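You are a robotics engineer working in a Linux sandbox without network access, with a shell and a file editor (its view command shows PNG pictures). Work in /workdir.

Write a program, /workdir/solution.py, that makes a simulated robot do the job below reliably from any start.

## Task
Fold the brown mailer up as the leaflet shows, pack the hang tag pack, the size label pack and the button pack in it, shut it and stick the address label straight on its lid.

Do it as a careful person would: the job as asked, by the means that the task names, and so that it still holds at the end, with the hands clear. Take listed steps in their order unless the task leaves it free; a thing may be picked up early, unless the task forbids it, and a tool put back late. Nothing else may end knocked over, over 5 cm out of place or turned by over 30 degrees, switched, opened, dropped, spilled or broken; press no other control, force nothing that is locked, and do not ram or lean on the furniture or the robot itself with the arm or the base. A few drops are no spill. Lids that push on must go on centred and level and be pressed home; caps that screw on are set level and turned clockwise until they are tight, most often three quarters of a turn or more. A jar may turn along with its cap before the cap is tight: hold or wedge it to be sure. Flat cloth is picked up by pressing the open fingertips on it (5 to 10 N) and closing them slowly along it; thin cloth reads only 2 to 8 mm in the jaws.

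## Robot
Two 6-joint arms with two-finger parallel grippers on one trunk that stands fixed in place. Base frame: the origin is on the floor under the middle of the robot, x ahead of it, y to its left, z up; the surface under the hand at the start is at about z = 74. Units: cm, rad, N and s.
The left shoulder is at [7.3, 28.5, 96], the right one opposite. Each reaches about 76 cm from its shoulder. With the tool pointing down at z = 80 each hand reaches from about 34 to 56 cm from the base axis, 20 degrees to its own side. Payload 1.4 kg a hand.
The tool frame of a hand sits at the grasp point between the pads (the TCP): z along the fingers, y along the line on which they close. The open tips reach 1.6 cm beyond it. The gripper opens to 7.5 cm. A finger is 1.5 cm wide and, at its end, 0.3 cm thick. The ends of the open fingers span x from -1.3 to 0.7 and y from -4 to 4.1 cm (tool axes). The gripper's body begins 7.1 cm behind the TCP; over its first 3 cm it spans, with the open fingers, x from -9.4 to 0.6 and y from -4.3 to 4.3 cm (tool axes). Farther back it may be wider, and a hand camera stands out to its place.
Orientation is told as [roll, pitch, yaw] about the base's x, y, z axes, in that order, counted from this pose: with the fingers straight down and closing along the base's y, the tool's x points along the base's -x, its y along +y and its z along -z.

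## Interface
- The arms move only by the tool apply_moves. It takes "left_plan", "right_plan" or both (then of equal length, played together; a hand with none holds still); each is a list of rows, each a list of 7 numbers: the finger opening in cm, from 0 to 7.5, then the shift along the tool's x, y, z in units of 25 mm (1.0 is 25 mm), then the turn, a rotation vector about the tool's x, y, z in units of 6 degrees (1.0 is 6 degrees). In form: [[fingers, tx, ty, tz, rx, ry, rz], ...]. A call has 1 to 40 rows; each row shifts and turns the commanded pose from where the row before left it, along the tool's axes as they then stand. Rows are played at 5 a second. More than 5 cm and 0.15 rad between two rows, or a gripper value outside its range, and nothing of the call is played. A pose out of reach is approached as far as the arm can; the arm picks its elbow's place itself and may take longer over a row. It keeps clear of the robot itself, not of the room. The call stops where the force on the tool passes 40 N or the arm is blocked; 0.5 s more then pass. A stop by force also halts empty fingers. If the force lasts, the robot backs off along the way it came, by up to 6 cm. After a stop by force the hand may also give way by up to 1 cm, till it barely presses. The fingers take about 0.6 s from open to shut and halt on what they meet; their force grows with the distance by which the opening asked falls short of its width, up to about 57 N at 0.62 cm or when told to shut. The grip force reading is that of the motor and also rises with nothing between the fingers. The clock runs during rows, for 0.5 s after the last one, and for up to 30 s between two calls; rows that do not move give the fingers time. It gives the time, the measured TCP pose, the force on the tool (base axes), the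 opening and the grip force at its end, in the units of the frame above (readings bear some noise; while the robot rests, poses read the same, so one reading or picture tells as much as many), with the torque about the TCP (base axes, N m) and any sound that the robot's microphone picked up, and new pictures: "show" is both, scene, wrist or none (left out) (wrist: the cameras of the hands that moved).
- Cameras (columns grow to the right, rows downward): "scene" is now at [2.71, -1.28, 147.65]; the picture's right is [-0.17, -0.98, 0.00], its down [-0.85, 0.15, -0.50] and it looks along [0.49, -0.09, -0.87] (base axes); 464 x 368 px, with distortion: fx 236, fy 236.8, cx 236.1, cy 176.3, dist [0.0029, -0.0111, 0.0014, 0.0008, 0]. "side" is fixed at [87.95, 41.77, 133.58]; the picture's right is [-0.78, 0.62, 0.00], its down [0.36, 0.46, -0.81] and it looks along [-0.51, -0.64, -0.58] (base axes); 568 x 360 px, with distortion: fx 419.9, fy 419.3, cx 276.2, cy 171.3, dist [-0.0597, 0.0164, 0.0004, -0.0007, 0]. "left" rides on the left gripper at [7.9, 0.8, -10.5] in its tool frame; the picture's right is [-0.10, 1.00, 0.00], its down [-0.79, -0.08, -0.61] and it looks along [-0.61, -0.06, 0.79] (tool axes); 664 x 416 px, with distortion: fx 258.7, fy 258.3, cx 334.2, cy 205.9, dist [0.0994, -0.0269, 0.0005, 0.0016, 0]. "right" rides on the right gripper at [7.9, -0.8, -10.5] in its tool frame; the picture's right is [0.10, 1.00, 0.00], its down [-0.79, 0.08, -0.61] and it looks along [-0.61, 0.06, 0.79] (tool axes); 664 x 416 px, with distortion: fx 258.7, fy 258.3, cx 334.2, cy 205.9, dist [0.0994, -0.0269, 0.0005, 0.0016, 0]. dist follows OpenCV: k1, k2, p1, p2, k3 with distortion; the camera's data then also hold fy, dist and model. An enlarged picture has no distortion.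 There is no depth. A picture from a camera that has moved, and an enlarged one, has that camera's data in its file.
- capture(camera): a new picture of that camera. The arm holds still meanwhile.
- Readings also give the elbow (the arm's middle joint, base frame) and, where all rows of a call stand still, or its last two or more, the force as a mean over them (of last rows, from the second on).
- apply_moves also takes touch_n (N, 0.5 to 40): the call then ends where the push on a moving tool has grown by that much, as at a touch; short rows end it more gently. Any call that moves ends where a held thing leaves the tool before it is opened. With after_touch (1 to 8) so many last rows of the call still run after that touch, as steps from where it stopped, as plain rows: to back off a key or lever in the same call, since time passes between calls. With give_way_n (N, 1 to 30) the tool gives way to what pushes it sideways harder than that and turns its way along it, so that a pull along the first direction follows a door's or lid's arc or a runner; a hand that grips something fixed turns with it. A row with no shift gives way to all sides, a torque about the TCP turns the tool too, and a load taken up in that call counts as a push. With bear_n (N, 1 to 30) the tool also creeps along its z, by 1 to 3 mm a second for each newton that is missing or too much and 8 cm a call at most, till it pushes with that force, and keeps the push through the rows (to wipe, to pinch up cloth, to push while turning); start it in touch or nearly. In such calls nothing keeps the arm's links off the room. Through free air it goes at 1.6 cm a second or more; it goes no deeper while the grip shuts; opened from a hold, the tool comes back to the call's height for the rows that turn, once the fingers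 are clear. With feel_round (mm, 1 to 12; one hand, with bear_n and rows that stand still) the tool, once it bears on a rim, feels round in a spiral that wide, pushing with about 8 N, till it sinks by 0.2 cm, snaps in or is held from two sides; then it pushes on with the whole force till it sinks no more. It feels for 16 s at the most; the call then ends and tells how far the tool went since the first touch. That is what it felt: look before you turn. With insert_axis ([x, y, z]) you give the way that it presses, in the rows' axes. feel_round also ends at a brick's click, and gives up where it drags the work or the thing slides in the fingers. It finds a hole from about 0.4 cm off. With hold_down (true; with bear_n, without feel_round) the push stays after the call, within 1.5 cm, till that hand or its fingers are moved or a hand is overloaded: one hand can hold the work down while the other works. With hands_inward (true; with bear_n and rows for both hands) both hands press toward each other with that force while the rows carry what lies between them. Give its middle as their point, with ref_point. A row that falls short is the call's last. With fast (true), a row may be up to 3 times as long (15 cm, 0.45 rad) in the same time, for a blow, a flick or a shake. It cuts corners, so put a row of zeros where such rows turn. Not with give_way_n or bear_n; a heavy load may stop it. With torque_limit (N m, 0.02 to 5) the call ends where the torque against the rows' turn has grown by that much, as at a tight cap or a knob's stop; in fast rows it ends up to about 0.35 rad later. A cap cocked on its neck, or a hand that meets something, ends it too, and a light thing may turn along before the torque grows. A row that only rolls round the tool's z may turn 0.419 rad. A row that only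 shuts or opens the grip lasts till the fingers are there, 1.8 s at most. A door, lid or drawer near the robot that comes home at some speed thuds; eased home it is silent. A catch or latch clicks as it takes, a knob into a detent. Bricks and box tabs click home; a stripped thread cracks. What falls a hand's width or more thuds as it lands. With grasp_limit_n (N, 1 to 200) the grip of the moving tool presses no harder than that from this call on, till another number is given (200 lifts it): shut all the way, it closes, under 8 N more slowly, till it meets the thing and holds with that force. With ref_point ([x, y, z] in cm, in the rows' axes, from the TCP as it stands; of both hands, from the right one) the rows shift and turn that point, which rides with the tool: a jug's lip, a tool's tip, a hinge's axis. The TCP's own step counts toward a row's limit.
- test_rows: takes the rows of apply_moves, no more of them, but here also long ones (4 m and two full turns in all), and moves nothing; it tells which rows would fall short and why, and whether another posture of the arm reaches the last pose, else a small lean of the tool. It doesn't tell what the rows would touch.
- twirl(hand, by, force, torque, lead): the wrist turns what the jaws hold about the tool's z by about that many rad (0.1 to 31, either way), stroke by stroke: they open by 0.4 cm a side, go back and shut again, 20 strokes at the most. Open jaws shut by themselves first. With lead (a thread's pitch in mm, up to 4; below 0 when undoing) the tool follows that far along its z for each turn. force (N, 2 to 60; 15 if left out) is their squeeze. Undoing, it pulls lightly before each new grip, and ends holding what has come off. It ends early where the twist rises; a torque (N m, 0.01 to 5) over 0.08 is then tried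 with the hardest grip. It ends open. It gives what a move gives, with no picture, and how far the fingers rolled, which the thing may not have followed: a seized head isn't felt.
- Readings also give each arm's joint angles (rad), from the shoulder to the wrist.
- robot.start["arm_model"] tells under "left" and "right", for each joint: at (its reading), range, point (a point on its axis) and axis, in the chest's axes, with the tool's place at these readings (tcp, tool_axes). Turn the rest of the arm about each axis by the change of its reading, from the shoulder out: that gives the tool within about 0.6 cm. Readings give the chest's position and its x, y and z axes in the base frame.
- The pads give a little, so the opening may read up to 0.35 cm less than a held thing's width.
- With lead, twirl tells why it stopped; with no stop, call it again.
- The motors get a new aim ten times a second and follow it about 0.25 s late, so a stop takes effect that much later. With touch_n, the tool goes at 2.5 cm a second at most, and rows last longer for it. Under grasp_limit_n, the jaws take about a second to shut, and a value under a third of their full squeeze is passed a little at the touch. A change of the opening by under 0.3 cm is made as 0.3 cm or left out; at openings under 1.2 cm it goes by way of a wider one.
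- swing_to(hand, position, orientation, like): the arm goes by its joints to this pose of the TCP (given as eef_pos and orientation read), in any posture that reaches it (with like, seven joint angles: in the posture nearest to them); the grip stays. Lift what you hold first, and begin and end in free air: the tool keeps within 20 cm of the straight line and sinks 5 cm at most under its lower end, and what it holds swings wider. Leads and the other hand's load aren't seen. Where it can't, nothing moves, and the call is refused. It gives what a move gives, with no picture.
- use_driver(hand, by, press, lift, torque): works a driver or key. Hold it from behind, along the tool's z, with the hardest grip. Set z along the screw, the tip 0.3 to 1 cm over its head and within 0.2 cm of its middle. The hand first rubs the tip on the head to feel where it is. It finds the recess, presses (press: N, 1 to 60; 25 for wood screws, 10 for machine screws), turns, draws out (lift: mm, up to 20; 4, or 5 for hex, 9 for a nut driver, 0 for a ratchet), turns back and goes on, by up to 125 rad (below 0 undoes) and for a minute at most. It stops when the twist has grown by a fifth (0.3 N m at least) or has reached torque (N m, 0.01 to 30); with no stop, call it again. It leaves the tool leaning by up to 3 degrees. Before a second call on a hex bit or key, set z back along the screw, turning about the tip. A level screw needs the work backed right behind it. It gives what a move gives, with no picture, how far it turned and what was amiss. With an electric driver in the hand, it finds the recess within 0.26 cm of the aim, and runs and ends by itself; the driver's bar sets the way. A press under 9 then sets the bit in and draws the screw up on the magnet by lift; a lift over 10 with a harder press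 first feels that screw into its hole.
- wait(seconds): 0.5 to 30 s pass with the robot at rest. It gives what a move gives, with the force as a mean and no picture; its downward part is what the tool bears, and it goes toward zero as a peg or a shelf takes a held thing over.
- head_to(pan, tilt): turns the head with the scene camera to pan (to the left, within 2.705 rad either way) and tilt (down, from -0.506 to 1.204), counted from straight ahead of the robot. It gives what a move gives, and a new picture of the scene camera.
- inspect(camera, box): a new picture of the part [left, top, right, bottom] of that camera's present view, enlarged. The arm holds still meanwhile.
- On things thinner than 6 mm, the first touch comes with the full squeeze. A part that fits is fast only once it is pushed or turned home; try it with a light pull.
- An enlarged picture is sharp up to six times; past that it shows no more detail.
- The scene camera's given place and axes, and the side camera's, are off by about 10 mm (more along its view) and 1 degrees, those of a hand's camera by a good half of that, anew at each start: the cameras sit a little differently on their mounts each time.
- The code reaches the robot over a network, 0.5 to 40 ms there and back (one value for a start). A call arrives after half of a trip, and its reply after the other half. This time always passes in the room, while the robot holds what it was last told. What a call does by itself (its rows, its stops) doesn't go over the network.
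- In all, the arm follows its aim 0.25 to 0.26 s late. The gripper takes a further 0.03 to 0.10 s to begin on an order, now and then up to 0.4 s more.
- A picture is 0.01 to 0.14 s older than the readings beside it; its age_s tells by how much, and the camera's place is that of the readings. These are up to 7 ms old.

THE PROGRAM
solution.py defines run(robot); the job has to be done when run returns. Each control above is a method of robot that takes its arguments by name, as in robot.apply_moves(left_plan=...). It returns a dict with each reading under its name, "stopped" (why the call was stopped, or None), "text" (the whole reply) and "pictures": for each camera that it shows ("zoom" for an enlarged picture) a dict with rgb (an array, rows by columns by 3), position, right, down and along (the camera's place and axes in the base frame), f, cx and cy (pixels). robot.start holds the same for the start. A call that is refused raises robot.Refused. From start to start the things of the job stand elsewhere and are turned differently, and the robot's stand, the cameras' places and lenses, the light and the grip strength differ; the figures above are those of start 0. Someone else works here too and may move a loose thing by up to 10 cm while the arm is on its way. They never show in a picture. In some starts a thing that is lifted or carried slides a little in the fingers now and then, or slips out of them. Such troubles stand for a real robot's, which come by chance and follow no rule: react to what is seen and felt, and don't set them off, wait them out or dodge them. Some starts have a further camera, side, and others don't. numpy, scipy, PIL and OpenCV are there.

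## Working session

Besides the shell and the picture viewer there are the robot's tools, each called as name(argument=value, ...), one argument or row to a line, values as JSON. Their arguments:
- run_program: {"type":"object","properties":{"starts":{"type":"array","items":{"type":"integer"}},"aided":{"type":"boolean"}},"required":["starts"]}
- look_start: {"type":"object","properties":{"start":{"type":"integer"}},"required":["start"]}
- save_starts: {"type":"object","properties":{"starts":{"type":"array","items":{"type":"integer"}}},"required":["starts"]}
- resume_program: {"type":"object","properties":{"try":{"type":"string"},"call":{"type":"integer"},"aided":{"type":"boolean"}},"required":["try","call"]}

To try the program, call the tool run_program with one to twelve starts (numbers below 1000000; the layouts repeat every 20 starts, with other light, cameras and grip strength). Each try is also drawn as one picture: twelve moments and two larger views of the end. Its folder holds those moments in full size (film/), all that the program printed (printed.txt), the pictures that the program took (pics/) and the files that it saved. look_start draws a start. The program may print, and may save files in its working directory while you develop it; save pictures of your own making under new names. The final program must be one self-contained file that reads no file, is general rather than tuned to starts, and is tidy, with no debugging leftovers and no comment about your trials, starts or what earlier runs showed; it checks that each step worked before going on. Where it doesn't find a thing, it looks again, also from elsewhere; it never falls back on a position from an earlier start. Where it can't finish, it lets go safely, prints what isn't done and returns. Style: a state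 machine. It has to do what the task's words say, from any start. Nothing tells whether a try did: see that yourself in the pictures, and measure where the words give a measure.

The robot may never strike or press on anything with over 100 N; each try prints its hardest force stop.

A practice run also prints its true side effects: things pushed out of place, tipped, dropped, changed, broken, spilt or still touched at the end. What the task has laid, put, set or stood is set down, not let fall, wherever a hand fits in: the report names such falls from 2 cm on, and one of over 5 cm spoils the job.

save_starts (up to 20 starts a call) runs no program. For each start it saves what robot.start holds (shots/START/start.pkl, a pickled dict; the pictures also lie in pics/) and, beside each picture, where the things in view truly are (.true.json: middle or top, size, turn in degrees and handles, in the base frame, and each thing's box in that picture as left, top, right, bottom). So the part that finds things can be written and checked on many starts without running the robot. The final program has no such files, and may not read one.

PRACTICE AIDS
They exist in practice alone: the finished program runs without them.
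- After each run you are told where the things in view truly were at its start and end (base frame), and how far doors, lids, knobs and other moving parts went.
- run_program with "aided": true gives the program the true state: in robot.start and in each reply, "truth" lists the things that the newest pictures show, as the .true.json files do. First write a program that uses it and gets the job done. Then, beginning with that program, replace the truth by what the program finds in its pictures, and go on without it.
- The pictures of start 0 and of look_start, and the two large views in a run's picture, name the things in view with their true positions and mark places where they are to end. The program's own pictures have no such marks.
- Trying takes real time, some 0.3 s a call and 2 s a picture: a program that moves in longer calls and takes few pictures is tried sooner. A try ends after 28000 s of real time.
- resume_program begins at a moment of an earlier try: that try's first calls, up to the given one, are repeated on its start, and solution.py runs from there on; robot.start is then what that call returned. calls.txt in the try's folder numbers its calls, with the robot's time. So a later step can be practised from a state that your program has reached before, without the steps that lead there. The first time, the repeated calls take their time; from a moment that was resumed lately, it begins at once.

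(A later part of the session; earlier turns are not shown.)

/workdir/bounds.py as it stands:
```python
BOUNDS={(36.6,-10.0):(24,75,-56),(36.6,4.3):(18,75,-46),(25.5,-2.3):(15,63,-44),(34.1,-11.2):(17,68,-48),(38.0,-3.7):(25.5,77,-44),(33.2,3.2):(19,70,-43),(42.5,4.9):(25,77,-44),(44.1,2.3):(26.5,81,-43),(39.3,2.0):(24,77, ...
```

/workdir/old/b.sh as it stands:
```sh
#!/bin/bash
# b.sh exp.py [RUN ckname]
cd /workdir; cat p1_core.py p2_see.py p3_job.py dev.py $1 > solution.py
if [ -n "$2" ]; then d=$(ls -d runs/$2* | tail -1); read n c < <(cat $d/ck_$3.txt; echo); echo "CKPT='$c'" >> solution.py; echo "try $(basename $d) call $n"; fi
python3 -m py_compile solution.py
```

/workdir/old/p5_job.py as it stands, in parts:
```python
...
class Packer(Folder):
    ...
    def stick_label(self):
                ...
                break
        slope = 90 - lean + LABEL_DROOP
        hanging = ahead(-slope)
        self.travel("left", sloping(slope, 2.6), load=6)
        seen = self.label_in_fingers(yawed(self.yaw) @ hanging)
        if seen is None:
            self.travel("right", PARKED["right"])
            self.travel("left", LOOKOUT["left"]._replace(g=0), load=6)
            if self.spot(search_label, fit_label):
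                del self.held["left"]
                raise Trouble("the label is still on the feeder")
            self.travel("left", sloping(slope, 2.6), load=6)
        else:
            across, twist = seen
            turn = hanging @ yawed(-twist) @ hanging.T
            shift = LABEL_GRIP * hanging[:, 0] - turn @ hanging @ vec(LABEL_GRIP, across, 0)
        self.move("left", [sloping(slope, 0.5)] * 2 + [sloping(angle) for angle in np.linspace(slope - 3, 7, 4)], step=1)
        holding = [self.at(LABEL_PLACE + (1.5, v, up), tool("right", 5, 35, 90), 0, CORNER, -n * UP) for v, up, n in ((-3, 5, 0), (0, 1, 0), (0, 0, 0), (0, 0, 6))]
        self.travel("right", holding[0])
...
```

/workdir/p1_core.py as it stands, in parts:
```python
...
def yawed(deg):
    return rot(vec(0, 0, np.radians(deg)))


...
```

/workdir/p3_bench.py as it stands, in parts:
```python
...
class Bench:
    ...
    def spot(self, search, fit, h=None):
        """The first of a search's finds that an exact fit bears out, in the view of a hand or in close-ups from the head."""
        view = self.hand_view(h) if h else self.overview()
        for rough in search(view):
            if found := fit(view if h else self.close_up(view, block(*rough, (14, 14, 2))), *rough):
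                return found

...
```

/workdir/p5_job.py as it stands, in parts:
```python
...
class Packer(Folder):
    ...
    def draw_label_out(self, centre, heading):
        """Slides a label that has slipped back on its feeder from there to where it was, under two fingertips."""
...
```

```bash
cd /workdir && cat p5_job.py
```

```text
# ---------------------------------------------------------------- moving things

# Places on the blank for the left and the right fingertip to slide it by.
DRAG_SPOTS = [((0, 13), (0, -13)), ((16, 0), (-9, 0)), ((-9, 0), (16, 0)), ((0, -13), (0, 13))]
LABEL_PLACE = vec(0, -2.1, LID_TOP)      # as the leaflet shows it from above
LABEL_SLIP = 0.5                         # by how much the closing fingers push the label ahead
LABEL_DROOP = 5                          # by how much the label hangs more steeply than the fingers that hold it


def pack_stop(centre, camera, lean, g, up=0.0):
    """The right hand across a pack, leaning about the line on which its fingers close."""
    c, s = cos_sin(lean)
    R = yawed(camera - 180) @ ahead(lean) @ down(180)
    return Stop(centre + yawed(camera) @ vec(lean / 25, 0, 0.7 * c + 0.65 * abs(s) - 0.5 + up) - 0.9 * R[:, 2], R, g)


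def stack_place(level):
    """The middle of a pack in the box, with so many under it."""
    return vec(0.6, 0, CARD + (level + 0.5) * 1.7)


class Packer(Folder):
    """Slides the mailer about, and handles the packs and the label."""

    # ---- the mailer

    def way_to_place(self):
        """The blank's poses on its way to the work place, clear of what stays where it is."""
        start, goal = vec(*self.centre[:2], wrap(self.yaw)), self.work_place()
        fixed = np.vstack([self.feeder_points(), self.leaflet, np.linspace((10, self.wall, 0), (80, self.wall, 0), 70)])

        def through(*poses):
            return np.vstack([start] + [np.linspace(a, b, int(np.abs((b - a) / (1.5, 1.5, 4)).max()) + 2)[1:] for a, b in zip((start,) + poses, poses)])

        turning_places = [goal[:2] + (dx, dy) for dx in (0, 3, 6) for dy in (-4, 0, 4)]
        ways = [through(goal)] + [through(vec(*p, start[2]), vec(*p, 0), goal) for p in turning_places]
        return min(ways, key=lambda way: sum(0.1 + max(0, 1.4 - blank_gap(pose, fixed)) ** 2 for pose in way))

    def slide_blank(self, way):
        """Slides the blank along the first part of its way under two pressed fingertips."""
        hands, obstacles = self.hands, self.obstacles()
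        way = way[np.abs(way[:, 2] - way[0, 2]) < 36]
        spots = max(DRAG_SPOTS, key=lambda pair: (yawed(way[[0, -1], 2].mean())[:2, :2] @ np.subtract(*pair))[1])
        plans = {}
        for h, spot in zip(SIDE, spots):
            options = []
            for lean in (0, 15, -12, 30):
                for shift in (0, 3.5, -3.5):
                    point = vec(*spot, CARD) + shift * (vec(1, 0, 0) if spot[0] == 0 else vec(0, 1, 0))
                    R = ahead(lean) @ down(180)
                    stops = [Stop(vec(x, y, TABLE) + yawed(yaw) @ point - R @ CORNER, R, 0, FREE, CORNER) for x, y, yaw in way]
                    options.append((min(1.5, self.room_at(h, stops[::3] + stops[-1:], obstacles)), stops))
            plans[h] = max(options, key=lambda option: option[0])[1]
        for h, (first, *_) in plans.items():
            self.travel(h, first._replace(p=first.p + 4 * UP))
        hands.move(**{h: landing(stops[0]._replace(push=-9 * UP)) for h, stops in plans.items()})
        offsets = {h: hands.pose(h)[0] - stops[0].p for h, stops in plans.items()}

        def sliding(h):
            stops = plans[h]
            headings = [unit(b.p - a.p + 1e-9) for a, b in zip(stops, stops[1:])]
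            return [stop._replace(p=stop.p + offsets[h], push=6 * (0.8 * heading - UP)) for stop, heading in zip(stops, headings[:1] + headings)]

        hands.move(step=1, **{h: sliding(h) for h in SIDE})
        ends = {h: sliding(h)[-1] for h in SIDE}
        hands.move(**{h: [end._replace(p=end.p + (end.p - hands.pose(h)[0]) * (1, 1, 0))] * 2 for h, end in ends.items()})
        hands.move(**{h: [Stop(hands.pose(h)[0] + up * UP, ends[h].R) for up in (0, 5)] for h in SIDE})
        self.centre, self.yaw = vec(*way[-1, :2], TABLE), way[-1, 2]

    def carry_box(self):
        """Takes the box by its finished side walls and slides it to the work place."""
        hands = self.hands
        for h in SIDE:
            self.pinch_wall(h, 0)
        holds = {h: (self.local(hands.goal(h)[0]), yawed(-self.yaw) @ hands.goal(h)[1]) for h in SIDE}
        *place, self.yaw = self.work_place()
        self.centre = vec(*place, TABLE)
        hands.move(step=1, turn=3, **{h: [self.at(p, R, 0, FREE)] * 2 for h, (p, R) in holds.items()})
        for h in SIDE:
            self.let_go(h)

    # ---- the packs

    def grasp(self, name, centre, yaw, leans=(0, 10, -12, 20, 30, -25, 40, 50), skews=(0, 18, -18)):
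        """The camera side and the least lean with which the right hand can take a pack there."""
        obstacles = self.obstacles(but=name)
        for lean, skew, camera in product(leans, skews, (yaw, yaw + 180)):
            g = PACKS[name].size[1] + (3 if skew else 2)
            if self.room_at("right", [pack_stop(centre, camera + skew, lean, g, up) for up in (0, 6)], obstacles, True) > 0.3:
                return camera + skew, lean

    @staticmethod
    def in_way(name, place, way, spare=0.0):
        """Whether a pack would be touched by the sliding blank, or be too near it at the end for the fingers."""
        points = block(*place, PACKS[name].size, 1.5)
        return blank_gap(way[-1], points) < 2.4 + spare or any(blank_gap(pose, points) < 1 + spare for pose in way)

    def free_spot(self, name, lean, way):
        """A place beside the blank's way where a pack can be put down with this lean and taken again upright."""
        size, others, (_, _, z) = PACKS[name].size, cKDTree(self.pack_points(but=name)), self.packs[name][0]
        spots = [(vec(x, y, z), yaw) for x in np.arange(max(25, self.table_front + 5.5), 57, 1.0)
                 for y in np.arange(max(-40, self.wall + 6), -18, 1.0) for yaw in (180, 225, 135, 270)]
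        corners = vec((28, -34), (54, -34), (54, -22))
        for place in sorted(spots, key=lambda spot: np.linalg.norm(spot[0][:2] - corners, axis=1).min() + 3 * (spot[1] != 180)):
            room = block(*place, size + (0, 3, 0), 1.5)
            if room[:, 1].min() < self.wall + 1 or others.query(room)[0].min() < 1 or self.in_way(name, place, way, 0.8):
                continue
            if (put := self.grasp(name, *place, [lean], [0])) and self.grasp(name, *place, (0, 10)):
                return place[0], put[0]

    def take_pack(self, name, camera, lean):
        """Looks again from above the pack, and lifts it if it is still there."""
        hands, (centre, yaw) = self.hands, self.packs[name]
        g = PACKS[name].size[1] + (3 if abs(wrap(camera - yaw, 180)) > 5 else 2)
        self.travel("right", pack_stop(centre, camera, lean, g, 6))
        seen = fit_pack(self.hand_view("right"), name, centre, yaw)
        if seen is None or np.linalg.norm(seen[0] - centre) > 2:
            raise Trouble(f"the {name} is not where it was")
        centre, camera = seen[0], camera + wrap(seen[1] - yaw, 180)
        self.move("right", [pack_stop(centre, camera, lean, g, up) for up in (2.5, 0)])
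        hands.rest("right", 0, rows=3, options=dict(grasp_limit_n=15))
        self.held["right"] = name, pack_stop(centre, camera, lean, 0)
        del self.packs[name]
        self.check_held(name)
        self.move("right", pack_stop(centre, camera, lean, 0, 4))
        self.check_held(name)

    def check_held(self, name):
        if abs(self.hands.width("right") - PACKS[name].size[1]) > 0.7:
            del self.held["right"]
            raise Trouble(f"the {name} is not in the fingers")

    def put_pack(self, name, stop_at):
        """Sets the held pack down; stop_at gives the hand's stop at a height over its place."""
        hands = self.hands
        self.move("right", [stop_at(1.5), stop_at(0.5), stop_at(0), stop_at(0)._replace(push=-3 * UP)])
        self.check_held(name)
        del self.held["right"]
        hands.rest("right", PACKS[name].size[1] + 0.8, options=dict(grasp_limit_n=200))
        self.move("right", [stop_at(0.3)._replace(g=None), stop_at(3)._replace(g=None)])

    def put_pack_back(self):
        """Sets the held pack down where it was taken."""
        name, stop = self.held["right"]
        self.check_held(name)
        self.travel("right", stop._replace(p=stop.p + 4 * UP), load=3.5)
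        self.put_pack(name, lambda up: stop._replace(p=stop.p + up * UP))

    def shift_pack(self, name, way):
        """Brings a pack towards where it is out of the way and easy to reach; false if there is no such place."""
        found = self.grasp(name, *self.packs[name])
        spot = found and self.free_spot(name, found[1], way)
        if not spot:
            return not self.grasp(name, *self.packs[name], (0, 10, -12, 20)) and self.draw_pack_in(name)
        if np.linalg.norm(spot[0] - self.packs[name][0]) < 1.2 and abs(wrap(spot[1] - found[0], 180)) < 10:
            return False
        self.take_pack(name, *found)
        self.travel("right", pack_stop(*spot, found[1], 0, 4), load=3.5)
        self.put_pack(name, lambda up: pack_stop(*spot, found[1], 0, up))
        self.packs[name] = spot
        return True

    def draw_pack_in(self, name):
        """Draws a pack that cannot be grasped into the open, the fingertips pressed on it or hooked behind it; false if there is no room."""
        (centre, yaw), obstacles, options = self.packs[name], self.obstacles(but=name), []
        off, size = centre - vec(42, -26, 0), PACKS[name].size
        for turn, lean, camera in product((0, 30, -30, 70, -70), (20, 35, 0, 45, 60), (180, 270, 90, 0)):
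            axes = yawed(np.degrees(np.arctan2(off[1], off[0])) + turn)
            R, g, out = axes @ ahead(lean) @ down(camera), 0 if camera % 180 else 3, axes[:, 0]
            if lean <= 35:
                way = [(0, up, 0) for up in (6, 2.6, 2.1, 1.7)] + [(back, 1.7, 4) for back in (0, 0, 3, 6)] + [(6, 1.7, 0), (6, 6, 0)]
            else:
                behind = ((block(centre, yaw, size) - centre) @ out).max() + 1.5 + lean / 50
                way = [(back - behind, up, 0) for back, up in ((1, 6), (0, 2.5), (0, 1), (5, 1), (9.5, 1), (8.5, 1.3), (9.5, 6))]
            stops = [Stop(vec(*centre[:2], TABLE + up) - back * out - R @ CORNER, R, g, -n * (UP + 0.4 * (back > 0) * out), CORNER) for back, up, n in way]
            swept = np.vstack([block(centre - back * out, yaw, size, 1.5) for back in (3, 7)])
            room = min(self.room_at("right", stops[::2], obstacles), obstacles.query(swept)[0].min(), swept[:, 1].min() - self.wall)
            options.append((min(room, 1) - abs(turn) / 100 - 0.2 * (g == 0) - 0.3 * (lean > 35), stops))
        room, stops = max(options, key=lambda option: option[0])
        if room > -1:
            self.travel("right", stops[0])
            self.move("right", stops[1:], step=1.2)
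        return room > -1

    def pack(self, name, camera, lean, level):
        """Lays a pack in the middle of the box, on top of those that are there."""
        def over(up, u=0.0, v=0.0, forward=9):
            stop = pack_stop(stack_place(level) + (u, v, 0.2 + up), 270, lean, 0)
            return self.at(stop.p + 0.9 * stop.R[:, 2], ahead(forward) @ stop.R, 0, vec(0, 0, 0.9))

        high = 8.5 - 1.7 * level
        self.take_pack(name, camera, lean)
        self.travel("right", over(high, -1.6, -19, 15), load=3.5)
        self.check_held(name)
        self.move("right", over(high, -0.9, 0, 15))
        self.put_pack(name, over)
        self.move("right", [over(*x)._replace(g=None) for x in ((high, -1.1, 0, 15), (high + 1, -3.6, -6, 15))])

    def in_box(self, view, name, level):
        """Whether a pack is seen lying on top of the others, clear of where the lid's flaps go."""
        place = self.world(stack_place(level))
        for shift, turn in product(((0, 0, 0), (0, 2.5, 0), (0, -2.5, 0), (2, 0, 0), (-2, 0, 0)), (90, 60, 120)):
            if found := fit_pack(view, name, place + shift, self.yaw + turn):
                return (abs(self.local(block(*found, PACKS[name].size))) < (5.9, 8.2, LID_TOP)).all()
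        return False

    # ---- the label

    def take_label(self):
        """Pinches the label's free end, rising as the fingers shut so as not to lever on the feeder, and peels it off."""
        def pinching(along, up, g, lean):
            centre, heading = self.label
            R = yawed(heading) @ ahead(lean) @ down(90)
            return Stop(centre + yawed(heading) @ vec(along - LABEL_GRIP, 0, up) - R @ TIP, R, g)

        lean = next((a for a in (60, 55, 50) if all(self.hands.reaches("left", pinching(-4, up, 0, a)) for up in (0, 6))), 45)
        self.travel("left", pinching(-3, 7, 2.6, lean - 15))
        seen = fit_label(self.hand_view("left"), *self.label)
        if seen is None or np.linalg.norm(seen[0] - self.label[0]) > 2:
            raise Trouble("the label is not where it was")
        self.label = seen
        self.move("left", [pinching(*x, 2.6, lean) for x in ((-4, 3), (-4, 0.6), (-2.5, 0.2), (0, 0.2), (0, 0.2))])
        self.move("left", [pinching(0, 0.7, 1.3, lean)] * 2 + [pinching(0, 1.1, 0, lean)] * 3)
        self.held["left"] = "label", pinching(0, 1.1, 0, lean)
        self.move("left", [pinching(*x, 0, lean) for x in ((0, 1.7), (0.3, 3), (0.3, 4.5), (-1, 7))], step=1)

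    def draw_label_out(self, centre, heading):
        """Slides a label that has slipped back on its feeder from there to where it was, under two fingertips."""
        def touching(centre, heading, up, n=0, pull=0):
            B, R = yawed(heading), ahead(25) @ down(180)
            return Stop(centre + B @ (vec(1, 0, up) - R @ CORNER), B @ R, 3, B @ vec(-pull, 0, -n), CORNER)

        self.travel("left", touching(centre, heading, 4))
        self.move("left", landing(touching(centre, heading, 0, 3)) + [touching(*self.label, 0, 3, 2)] * 3, step=0.6)
        self.lift_off("left", 4)

    def label_in_fingers(self, axes):
        """Looks with the right hand's camera at the label that hangs over the lid; gives its shift and turn if it is seen."""
        for v, z, inward in ((-4, 16, 3), (-8, 15, 12)):
            stops = [self.at(LABEL_PLACE + (u, v, z), tool("right", 8, inward, 80), 7.5) for u in (6, 4, 2, 0, -2)]
            self.travel("right", next((stop for stop in stops if self.hands.reaches("right", stop, 0)), stops[-1]))
            if (seen := fit_hanging_label(self.hand_view("right"), self.world(self.where("left")), axes)) is not None:
                return seen

    def stick_label(self):
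        """Lays the held label on the lid, far end first; the right hand holds it down while the left one lets go."""
        def laying(u, up, g=0.0):
            return self.at(LABEL_PLACE + (u - LABEL_SLIP, 0, up) + shift, turn @ ahead(lean) @ down(90), g)

        def sloping(angle, up=0.0):
            c, s = cos_sin(angle)
            return laying(4.05 - free * c, free * s + up)

        shift, turn, free = np.zeros(3), np.eye(3), LABEL[0] / 2 + LABEL_GRIP
        for lean in (60, 57, 54, 51, 48):
            if self.hands.leeway("left", laying(-5.8, 2)) > 0.5:
                break
        slope = 90 - lean + LABEL_DROOP
        hanging = ahead(-slope)
        self.travel("left", sloping(slope, 2.6), load=6)
        seen = self.label_in_fingers(yawed(self.yaw) @ hanging)
        if seen is None:
            self.travel("right", PARKED["right"])
            self.travel("left", PARKED["left"], load=6)
            if left_behind := self.spot(search_label, fit_label):
                del self.held["left"]
                if (left_behind[0] - self.label[0]) @ yawed(self.label[1])[:, 0] > 0.5:
                    self.draw_label_out(*left_behind)
                raise Trouble("the label is still on the feeder")
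            self.travel("left", sloping(slope, 2.6), load=6)
        else:
            across, twist = seen
            turn = hanging @ yawed(-twist) @ hanging.T
            shift = LABEL_GRIP * hanging[:, 0] - turn @ hanging @ vec(LABEL_GRIP, across, 0)
        self.move("left", [sloping(slope, 0.5)] * 2 + [sloping(angle) for angle in np.linspace(slope - 3, 7, 4)], step=1)
        holding = [self.at(LABEL_PLACE + (1.5, v, up), tool("right", 5, 35, 90), 0, CORNER, -n * UP) for v, up, n in ((-3, 5, 0), (0, 1, 0), (0, 0, 0), (0, 0, 6))]
        self.travel("right", holding[0])
        self.move("right", holding[1:])
        del self.held["left"]
        self.move("left", [laying(0.3 - LABEL_GRIP, 1.1, 1.3)] * 3)
        self.move("left", [laying(*x, 1.3) for x in ((-3.5, 1.2), (-5, 1.4), (-5.8, 2))], step=1)
        self.lift_off("right", 5, 6)
        self.lift_off("left", 4, 3)
        self.travel("left", LOOKOUT["left"])

    def rub_label(self):
        """Presses the label down all along its length."""
        def touching(u, up, n=0):
            return self.at(LABEL_PLACE + (u, 0, up), ahead(10) @ down(180), 3.6, CORNER, -n * UP)

        self.travel("right", touching(3, 4))
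        self.move("right", [touching(u, *x) for u in (3.2, 1.6, 0, -1.6, -3.2) for x in ((1,), (0,), (0, 8), (0, 8), (0,), (1,))])
        self.lift_off("right", 5)

    def label_on_lid(self, view):
        """The label's distance from its place on the lid and its turn, if it is seen there."""
        place = self.world(LABEL_PLACE)
        for shift in ((0, 0, 0), (0, 2, 0), (0, -2, 0), (2, 0, 0), (-2, 0, 0)):
            if found := fit_label(view, place + shift, self.yaw):
                return np.linalg.norm((found[0] - place)[:2]), wrap(found[1] - self.yaw)


# ---------------------------------------------------------------- the job

class State(Enum):
    SURVEY = "finding the things"
    CALIBRATE = "calibrating the hands"
    PLACE = "putting the blank in its place"
    INNER_WALLS = "creasing the inner walls"
    BACK_EARS = "folding the back ears"
    FRONT_WALL = "raising the front wall"
    FRONT_EARS = "folding the front ears"
    OUTER_WALLS = "creasing the outer walls"
    SIDE_WALLS = "locking the side walls"
    PACKS = "packing the packs"
    WINGS = "folding the lid's wings"
    LID = "shutting the lid"
    LABEL = "sticking the label on"
    RUB = "pressing the label down"
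    DONE = "done"


class GiveUp(Exception):
    """A step has been tried too often."""


class Job(Packer):
    """The state machine. A state's method checks what was last seen, acts once if need be, and returns the next state."""
    BOTH = ("right", "left")

    def __init__(self, robot):
        super().__init__(robot)
        self.state, self.tries, self.calibrated, self.packed = State.SURVEY, Counter(), set(), []

    def run(self):
        try:
            while self.state is not State.DONE:
                try:
                    self.state = getattr(self, "do_" + self.state.name.lower())()
                except (Trouble, self.robot.Refused) as trouble:
                    print(f"While {self.state.value}: {trouble}")
                    self.recover()
        except GiveUp as reason:
            states = list(State)
            print(f"Gave up {reason}. Not done:", "; ".join(state.value for state in states[states.index(self.state):-1]))
        self.holding.clear()
        self.free_hands()

    def may_try(self, what, times):
        self.tries[what] += 1
        return self.tries[what] <= times

    def insist(self, what, times):
        if not self.may_try(what, times):
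            raise GiveUp(what)

    def free_hands(self):
        """Takes the hands off the work, the one that pressed it down last. A held pack is set down; a label or a wall is kept."""
        hands = self.hands
        for h in (hands.moved_last, OTHER[hands.moved_last]):
            try:
                if h in self.holding:
                    self.move(h, self.holding[h])
                    continue
                if h == "right" and h in self.held:
                    self.lift_off(h, 3)
                    self.put_pack_back()
                if h in self.held:
                    self.travel(h, LOOKOUT[h]._replace(g=0), load=6)
                    continue
                if hands.pose(h)[0][2] < TABLE + 16 or hands.opening[h] < 7.5:
                    self.let_go(h, 6)
                self.travel(h, LOOKOUT[h])
            except (Trouble, self.robot.Refused) as trouble:
                print(f"While freeing the {h} hand: {trouble}")

    def recover(self):
        """Frees the hands and looks at everything afresh."""
        while True:
            self.insist("recovering", 15)
            self.free_hands()
            try:
                if len(self.calibrated) == 2:
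                    self.look(*self.loose_creases())
                    if not self.holding and not self.held:
                        self.find_packs([name for name in PACKS if name not in self.packed])
                return
            except (Trouble, self.robot.Refused) as trouble:
                print(f"While looking again: {trouble}")

    def moved_to_place(self, slack):
        """Takes one step towards having the blank at the work place with no pack in the way, if that is needed."""
        way = self.way_to_place()
        if blocking := [name for name, place in self.packs.items() if self.in_way(name, place, way)]:
            self.insist("moving packs out of the way", 12)
            if not any(self.shift_pack(name, way) for name in sorted(self.packs, key=lambda name: name not in blocking)):
                raise Trouble(f"there is no free place for the {blocking[0]}")
            self.find_packs(PACKS)
        elif self.off_place() > slack and self.may_try(f"sliding the blank while {self.state.value}", 10):
            self.slide_blank(way)
            self.look()
        else:
            return False
        return True

    # ---- the states

    def do_survey(self):
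        self.insist("looking for the things", 3)
        self.centre = vec(35, 0, TABLE)
        self.park()
        if self.find_blank(with_head=True) < 0.6:
            raise Trouble("the flat mailer is not clearly seen")
        self.find_bounds()
        return State.CALIBRATE

    def do_calibrate(self):
        for h in self.BOTH:
            if h not in self.calibrated:
                self.insist("calibrating the hands", 6)
                centre, yaw, share = self.centre, self.yaw, self.calibrate_hand(h)
                self.find_blank()
                if share > 0.7 and np.linalg.norm(self.centre - centre) < 0.3 and abs(wrap(self.yaw - yaw)) < 1:
                    self.calibrated.add(h)
                return State.CALIBRATE
        self.find_label()
        self.find_packs(PACKS)
        return State.PLACE

    def do_place(self):
        return State.PLACE if self.moved_to_place(1) else State.INNER_WALLS

    def do_inner_walls(self):
        if self.moved_to_place(2):
            return State.INNER_WALLS
        for h in self.BOTH:
            if self.folds[h + " top"] + self.folds[h + " inner"] < 29:
                self.insist(f"creasing the {h} inner wall", 25)
                self.crease_inner_wall(h)
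                self.look(h + " inner")
                return State.INNER_WALLS
        return State.BACK_EARS

    def do_back_ears(self):
        for side in self.BOTH:
            name = side + " back ear"
            if self.folds[name] < 76 or self.folds[name] < 82 and self.may_try("finishing the " + name, 2):
                if not self.moved_to_place(2):
                    self.insist("folding the " + name, 25)
                    self.fold_back_ear(side)
                    self.look(name)
                return State.BACK_EARS
        return State.FRONT_WALL

    def do_front_wall(self):
        if self.moved_to_place(1.6):
            return State.FRONT_WALL
        if self.folds["front"] < 56:
            self.insist("raising the front wall", 25)
            self.raise_front()
        elif self.folds["front"] < 72 or self.folds["front"] < 76 and self.may_try("finishing the front wall", 2):
            self.insist("setting the front wall", 6)
            self.set_front()
        else:
            return State.FRONT_EARS
        self.look("front")
        return State.FRONT_WALL

    def do_front_ears(self):
        for h in self.BOTH:
            name = h + " front ear"
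            if self.folds[name] < 78:
                self.insist("folding the " + name, 4)
                self.fold_front_ear(h)
                self.look(name)
                return State.FRONT_EARS
        return State.FRONT_EARS if self.moved_to_place(2) else State.OUTER_WALLS

    def do_outer_walls(self):
        for h in self.BOTH:
            if self.folds[h + " outer"] < 30:
                self.insist(f"creasing the {h} outer wall", 4)
                self.crease_outer_wall(h)
                self.look(h + " outer", h + " inner")
                return State.OUTER_WALLS
        if min(self.folds[f"{h} {ear} ear"] for h in SIDE for ear in ("front", "back")) < 70:
            self.insist("folding the ears again", 3)
            return State.BACK_EARS
        return State.SIDE_WALLS

    def do_side_walls(self):
        h = next((h for h in self.BOTH if not self.locked(h)), None)
        for holder in [holder for holder in self.holding if self.locked(OTHER[holder])]:
            self.let_go(holder)
        if h is None:
            self.look()
            return State.PACKS
        holder, off = OTHER[h], abs(self.off_hold())
        if holder not in self.holding:
            self.insist("holding the box", 7)
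            self.pinch_wall(holder) if self.locked(holder) else self.hold_back_up()
            self.look("back")
        elif not self.locked(holder) and (self.folds["back"] < 70 or off[2] > 4.5 and self.may_try("taking the ears anew", 3)):
            self.let_back_down()
            self.look(*self.loose_creases())
        elif (off[:2].max() > 1.3 or self.locked(holder) and off[2] > 4) and self.may_try("shifting the held box", 8):
            self.shift_hold(holder)
            self.look()
        else:
            self.insist(f"locking the {h} wall", 6)
            self.roll_wall(h)
            self.look(h + " outer", h + " top", h + " inner")
        return State.SIDE_WALLS

    def do_packs(self):
        if self.off_place() > 2.5 and self.may_try("moving the box", 3):
            self.carry_box()
            self.look()
            return State.PACKS
        waiting = [name for name in PACKS if name not in self.packed]
        if not waiting:
            return State.WINGS
        name, level = waiting[0], len(self.packed)
        self.insist("packing the " + name, 6)
        self.find_packs(waiting)
        if name in self.packs and np.linalg.norm(self.local(self.packs[name][0])[:2]) > 9:
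            found = self.grasp(name, *self.packs[name], (0, 10, -12, 20))
            if not found:
                self.shift_pack(name, self.way_to_place()[-1:])
                return State.PACKS
            self.pack(name, *found, level)
        if self.in_box(self.look(), name, level):
            self.packed.append(name)
            self.packs.pop(name, None)
        return State.PACKS

    def do_wings(self):
        least = min(self.folds[h + " wing"] for h in SIDE)
        if least < 45:
            self.insist("creasing the wings", 3)
            self.crease_wings()
        elif least < 84 and self.may_try("flattening the wings", 3):
            self.flatten_wings()
        else:
            return State.LID
        self.look("left wing", "right wing", "lid")
        return State.WINGS

    def do_lid(self):
        if self.tucked() and (self.lid_gap() < 1 or not self.may_try("pressing the lid home", 1 if self.lid_gap() < 6 else 4)):
            return State.LABEL
        if self.tucked():
            self.shut_lid()
        elif self.folds["lid"] > 16:
            self.insist("raising the lid again", 6)
            self.raise_lid()
        elif min(self.folds[h + " wing"] for h in SIDE) < 75 and self.may_try("going back to the wings", 1):
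            return State.WINGS
        elif self.off_place() > 3.5 and self.may_try("moving the box", 5):
            self.carry_box()
        elif self.folds["tuck"] < 22:
            self.insist("creasing the tuck flap", 5)
            self.crease_tuck()
        else:
            self.insist("shutting the lid", 5)
            self.shut_lid()
        self.look("lid", "tuck")
        return State.LID

    def do_label(self):
        self.insist("sticking the label on", 4)
        if "left" not in self.held:
            if self.tries["sticking the label on"] > 1 and self.label_on_lid(self.look()):
                return State.RUB
            self.find_label()
            self.take_label()
        self.stick_label()
        return State.RUB

    def do_rub(self):
        self.insist("pressing the label down", 3)
        self.rub_label()
        seen = self.label_on_lid(self.look("lid"))
        if seen is None:
            return State.LABEL
        if self.lid_gap() > 6:
            raise Trouble("the lid is not quite shut")
        print(f"The mailer is shut; the label lies {seen[0]:.1f} cm from its place, turned by {abs(seen[1]):.0f} degrees.")
        return State.DONE


def run(robot):
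    Job(robot).run()
```

```bash
cd /workdir; cat b.sh; cat xfull.py; cat dry.py | head -50
```

```text
#!/bin/bash
# b.sh exp.py [RUN call]...
cd /workdir; cat p1_core.py p2_see.py p2b_track.py p3_bench.py p4_fold.py p5_job.py dev.py aid.py $1 > solution.py; shift
echo "CKPT=[]" >> solution.py
while [ -n "$1" ]; do d=$(ls -d runs/$1* | tail -1); read n st c < <(grep "^$2 " $d/ck.txt | tail -1); echo "CKPT+=['$c']" >> solution.py; echo "try $(basename $d) call $n $st"; shift 2; done
python3 -m py_compile solution.py
TESTROWS = 0
def run(robot): checked_run(robot)
from off import *
from bounds import BOUNDS
import traceback
class Fake:
    class Refused(Exception): pass
    def __init__(s,n): s.start=start(n); s.n=0; s.rows=0; s.held=None
    def reply(s):
        H=s.job.hands; r=dict(s.start); r.update(text='click click',stopped=None)
        for h in SIDE:
            p,R=H.arm[h].chain(H.want[h])[:2]
            r[h+'_eef_pos']=p; r[h+'_orientation']=Rotation.from_matrix(R@down(180).T).as_euler('xyz'); r[h+'_joint angles']=np.insert(H.want[h],2,0); r[h+'_grip_width']=max(H.opening[h],s.held or 0)
        s.n+=1; return r
    def apply_moves(s,**k): s.rows+=len(k.get('left_plan') or k['right_plan']); return s.reply()
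    def swing_to(s,**k): return s.reply()
class Dry(Job):
    def __init__(s,n):
        r=Fake(n%20); r.job=s; Job.__init__(s,r); T={}; seed=n; n%=20
        for f in glob.glob(f'shots/{n}/pics/*.true.json'): T.update({t['name']:t for t in json.load(open(f))['things']})
        t=T['brown mailer']; s.centre=vec(*t['centre'][:2],74); s.yaw=t['yaw']+90
        s.packs={k:(vec(*T[k]['centre']),T[k]['yaw']) for k in PACKS}; s.label=vec(*T['address label']['centre']),T['address label']['yaw']+90
        f,l,w=BOUNDS[tuple(t['centre'][:2])]; s.table_front,s.wall,s.leaflet=f,w,np.linspace((l,-25,0),(l,25,0),40); s.state=State.PLACE; s.notes=[]
        if seed>=20:
            rg=np.random.default_rng(seed); s.packs={}
            for k in PACKS:
                while True:
                    c=vec(rg.uniform(max(22,f+5),min(l-4,70)),rg.uniform(w+6.5,-13),74.8); y=rg.uniform(-180,180)
                    if blank_gap(vec(*s.centre[:2],s.yaw),block(c,y,PACKS[k].size,1.5))>1.5 and all(np.linalg.norm(c-o[0])>10.5 for o in s.packs.values()): break
                s.packs[k]=c,y
            s.first=dict(s.packs)
        sol=s.hands.solve
        def solve(h,p,R,seed):
            q,miss=s.hands.arm[h].solve(p,R,seed)
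            if miss>0.15: s.note(f'miss {h} {miss:.1f}',1)
            return sol(h,p,R,seed)
        s.hands.solve=solve
        play=s.hands.play
        def pl(tracks,*a):
            for h,t in tracks.items():
                pr=min(s.hands.arm[h].platform_room(a_[0]+a_[1]) for a_ in t)
                if pr<2: s.note(f'PLAT {h} {pr:.1f}',1)
                j=max(np.abs(b[0]-a_[0]).max() for a_,b in zip(t,t[1:]))
                if j>0.6 and sys._getframe(1).f_code.co_name=='move': s.note(f'jump {h} {j:.1f}',1)
            return play(tracks,*a)
        s.hands.play=pl
        sw=s.hands.swing
        def swing(h,route,g):
            st=s.hands.want[h]; legs=[np.linspace(a,b,12)[1:] for a,b in zip([st]+route,route)]
            c=s.clearance(h,np.vstack(legs),g,s.obstacles()).min(); c0=s.clearance(h,[st],g,s.obstacles()).min(); c1=s.clearance(h,route[-1:],g,s.obstacles()).min()
            if c<0.3: s.note(f'tight {h} {c:.1f} (start {c0:.1f} end {c1:.1f})',1)
            return sw(h,route,g)
```

```bash
cd /workdir && cat ed.py && python3 - <<'E'
import re
s=open('p5_job.py').read()
a=s.index('    def draw_label_out'); b=s.index('    def label_in_fingers')
s=s[:a]+s[b:]
old='''            if left_behind := self.spot(search_label, fit_label):
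                del self.held["left"]
                if (left_behind[0] - self.label[0]) @ yawed(self.label[1])[:, 0] > 0.5:
                    self.draw_label_out(*left_behind)
'''
new='''            if self.spot(search_label, fit_label):
                del self.held["left"]
'''
assert old in s
s=s.replace(old,new)
open('p5_job.py','w').write(s)
E
cat > clean.sh <<'E'
#!/bin/bash
cd /workdir; cat p1_core.py p2_see.py p2b_track.py p3_bench.py p4_fold.py p5_job.py > solution.py; python3 -m py_compile solution.py; wc solution.py
E
chmod +x clean.sh; ./clean.sh; python3 -m pyflakes solution.py 2>&1 | head; (time timeout 200 python3 dry.py 0 3) 2>&1 | tail -30
```

```text
def sub(f,a,b,n=1):
    s=open(f).read(); assert s.count(a)>=1,(f,a); open(f,'w').write(s.replace(a,b) if n==0 else s.replace(a,b,n))
def between(f,a,b,new):
    s=open(f).read(); i=s.index(a); j=s.index(b,i) if b else len(s); open(f,'w').write(s[:i]+new+s[j:])
  2352  15941 123605 solution.py
python3.13: No module named pyflakes
== 0 DONE [39.5 -4.5 74. ] calls 421 rows 2325 cpu 9
     set_front PLAT right 1.7; stick_label PLAT left 1.3; stick_label/lift_off PLAT left 1.7
== 3 DONE [39.5  -5.53 74.  ] calls 433 rows 2368 cpu 10
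     set_front PLAT right 1.7; do_packs shift hang True [ 54. -39.]; take_label PLAT left 0.8; stick_label PLAT left 1.4; stick_label/lift_off PLAT left 1.7

real	0m19.018s
user	0m19.104s
sys	0m0.068s
```

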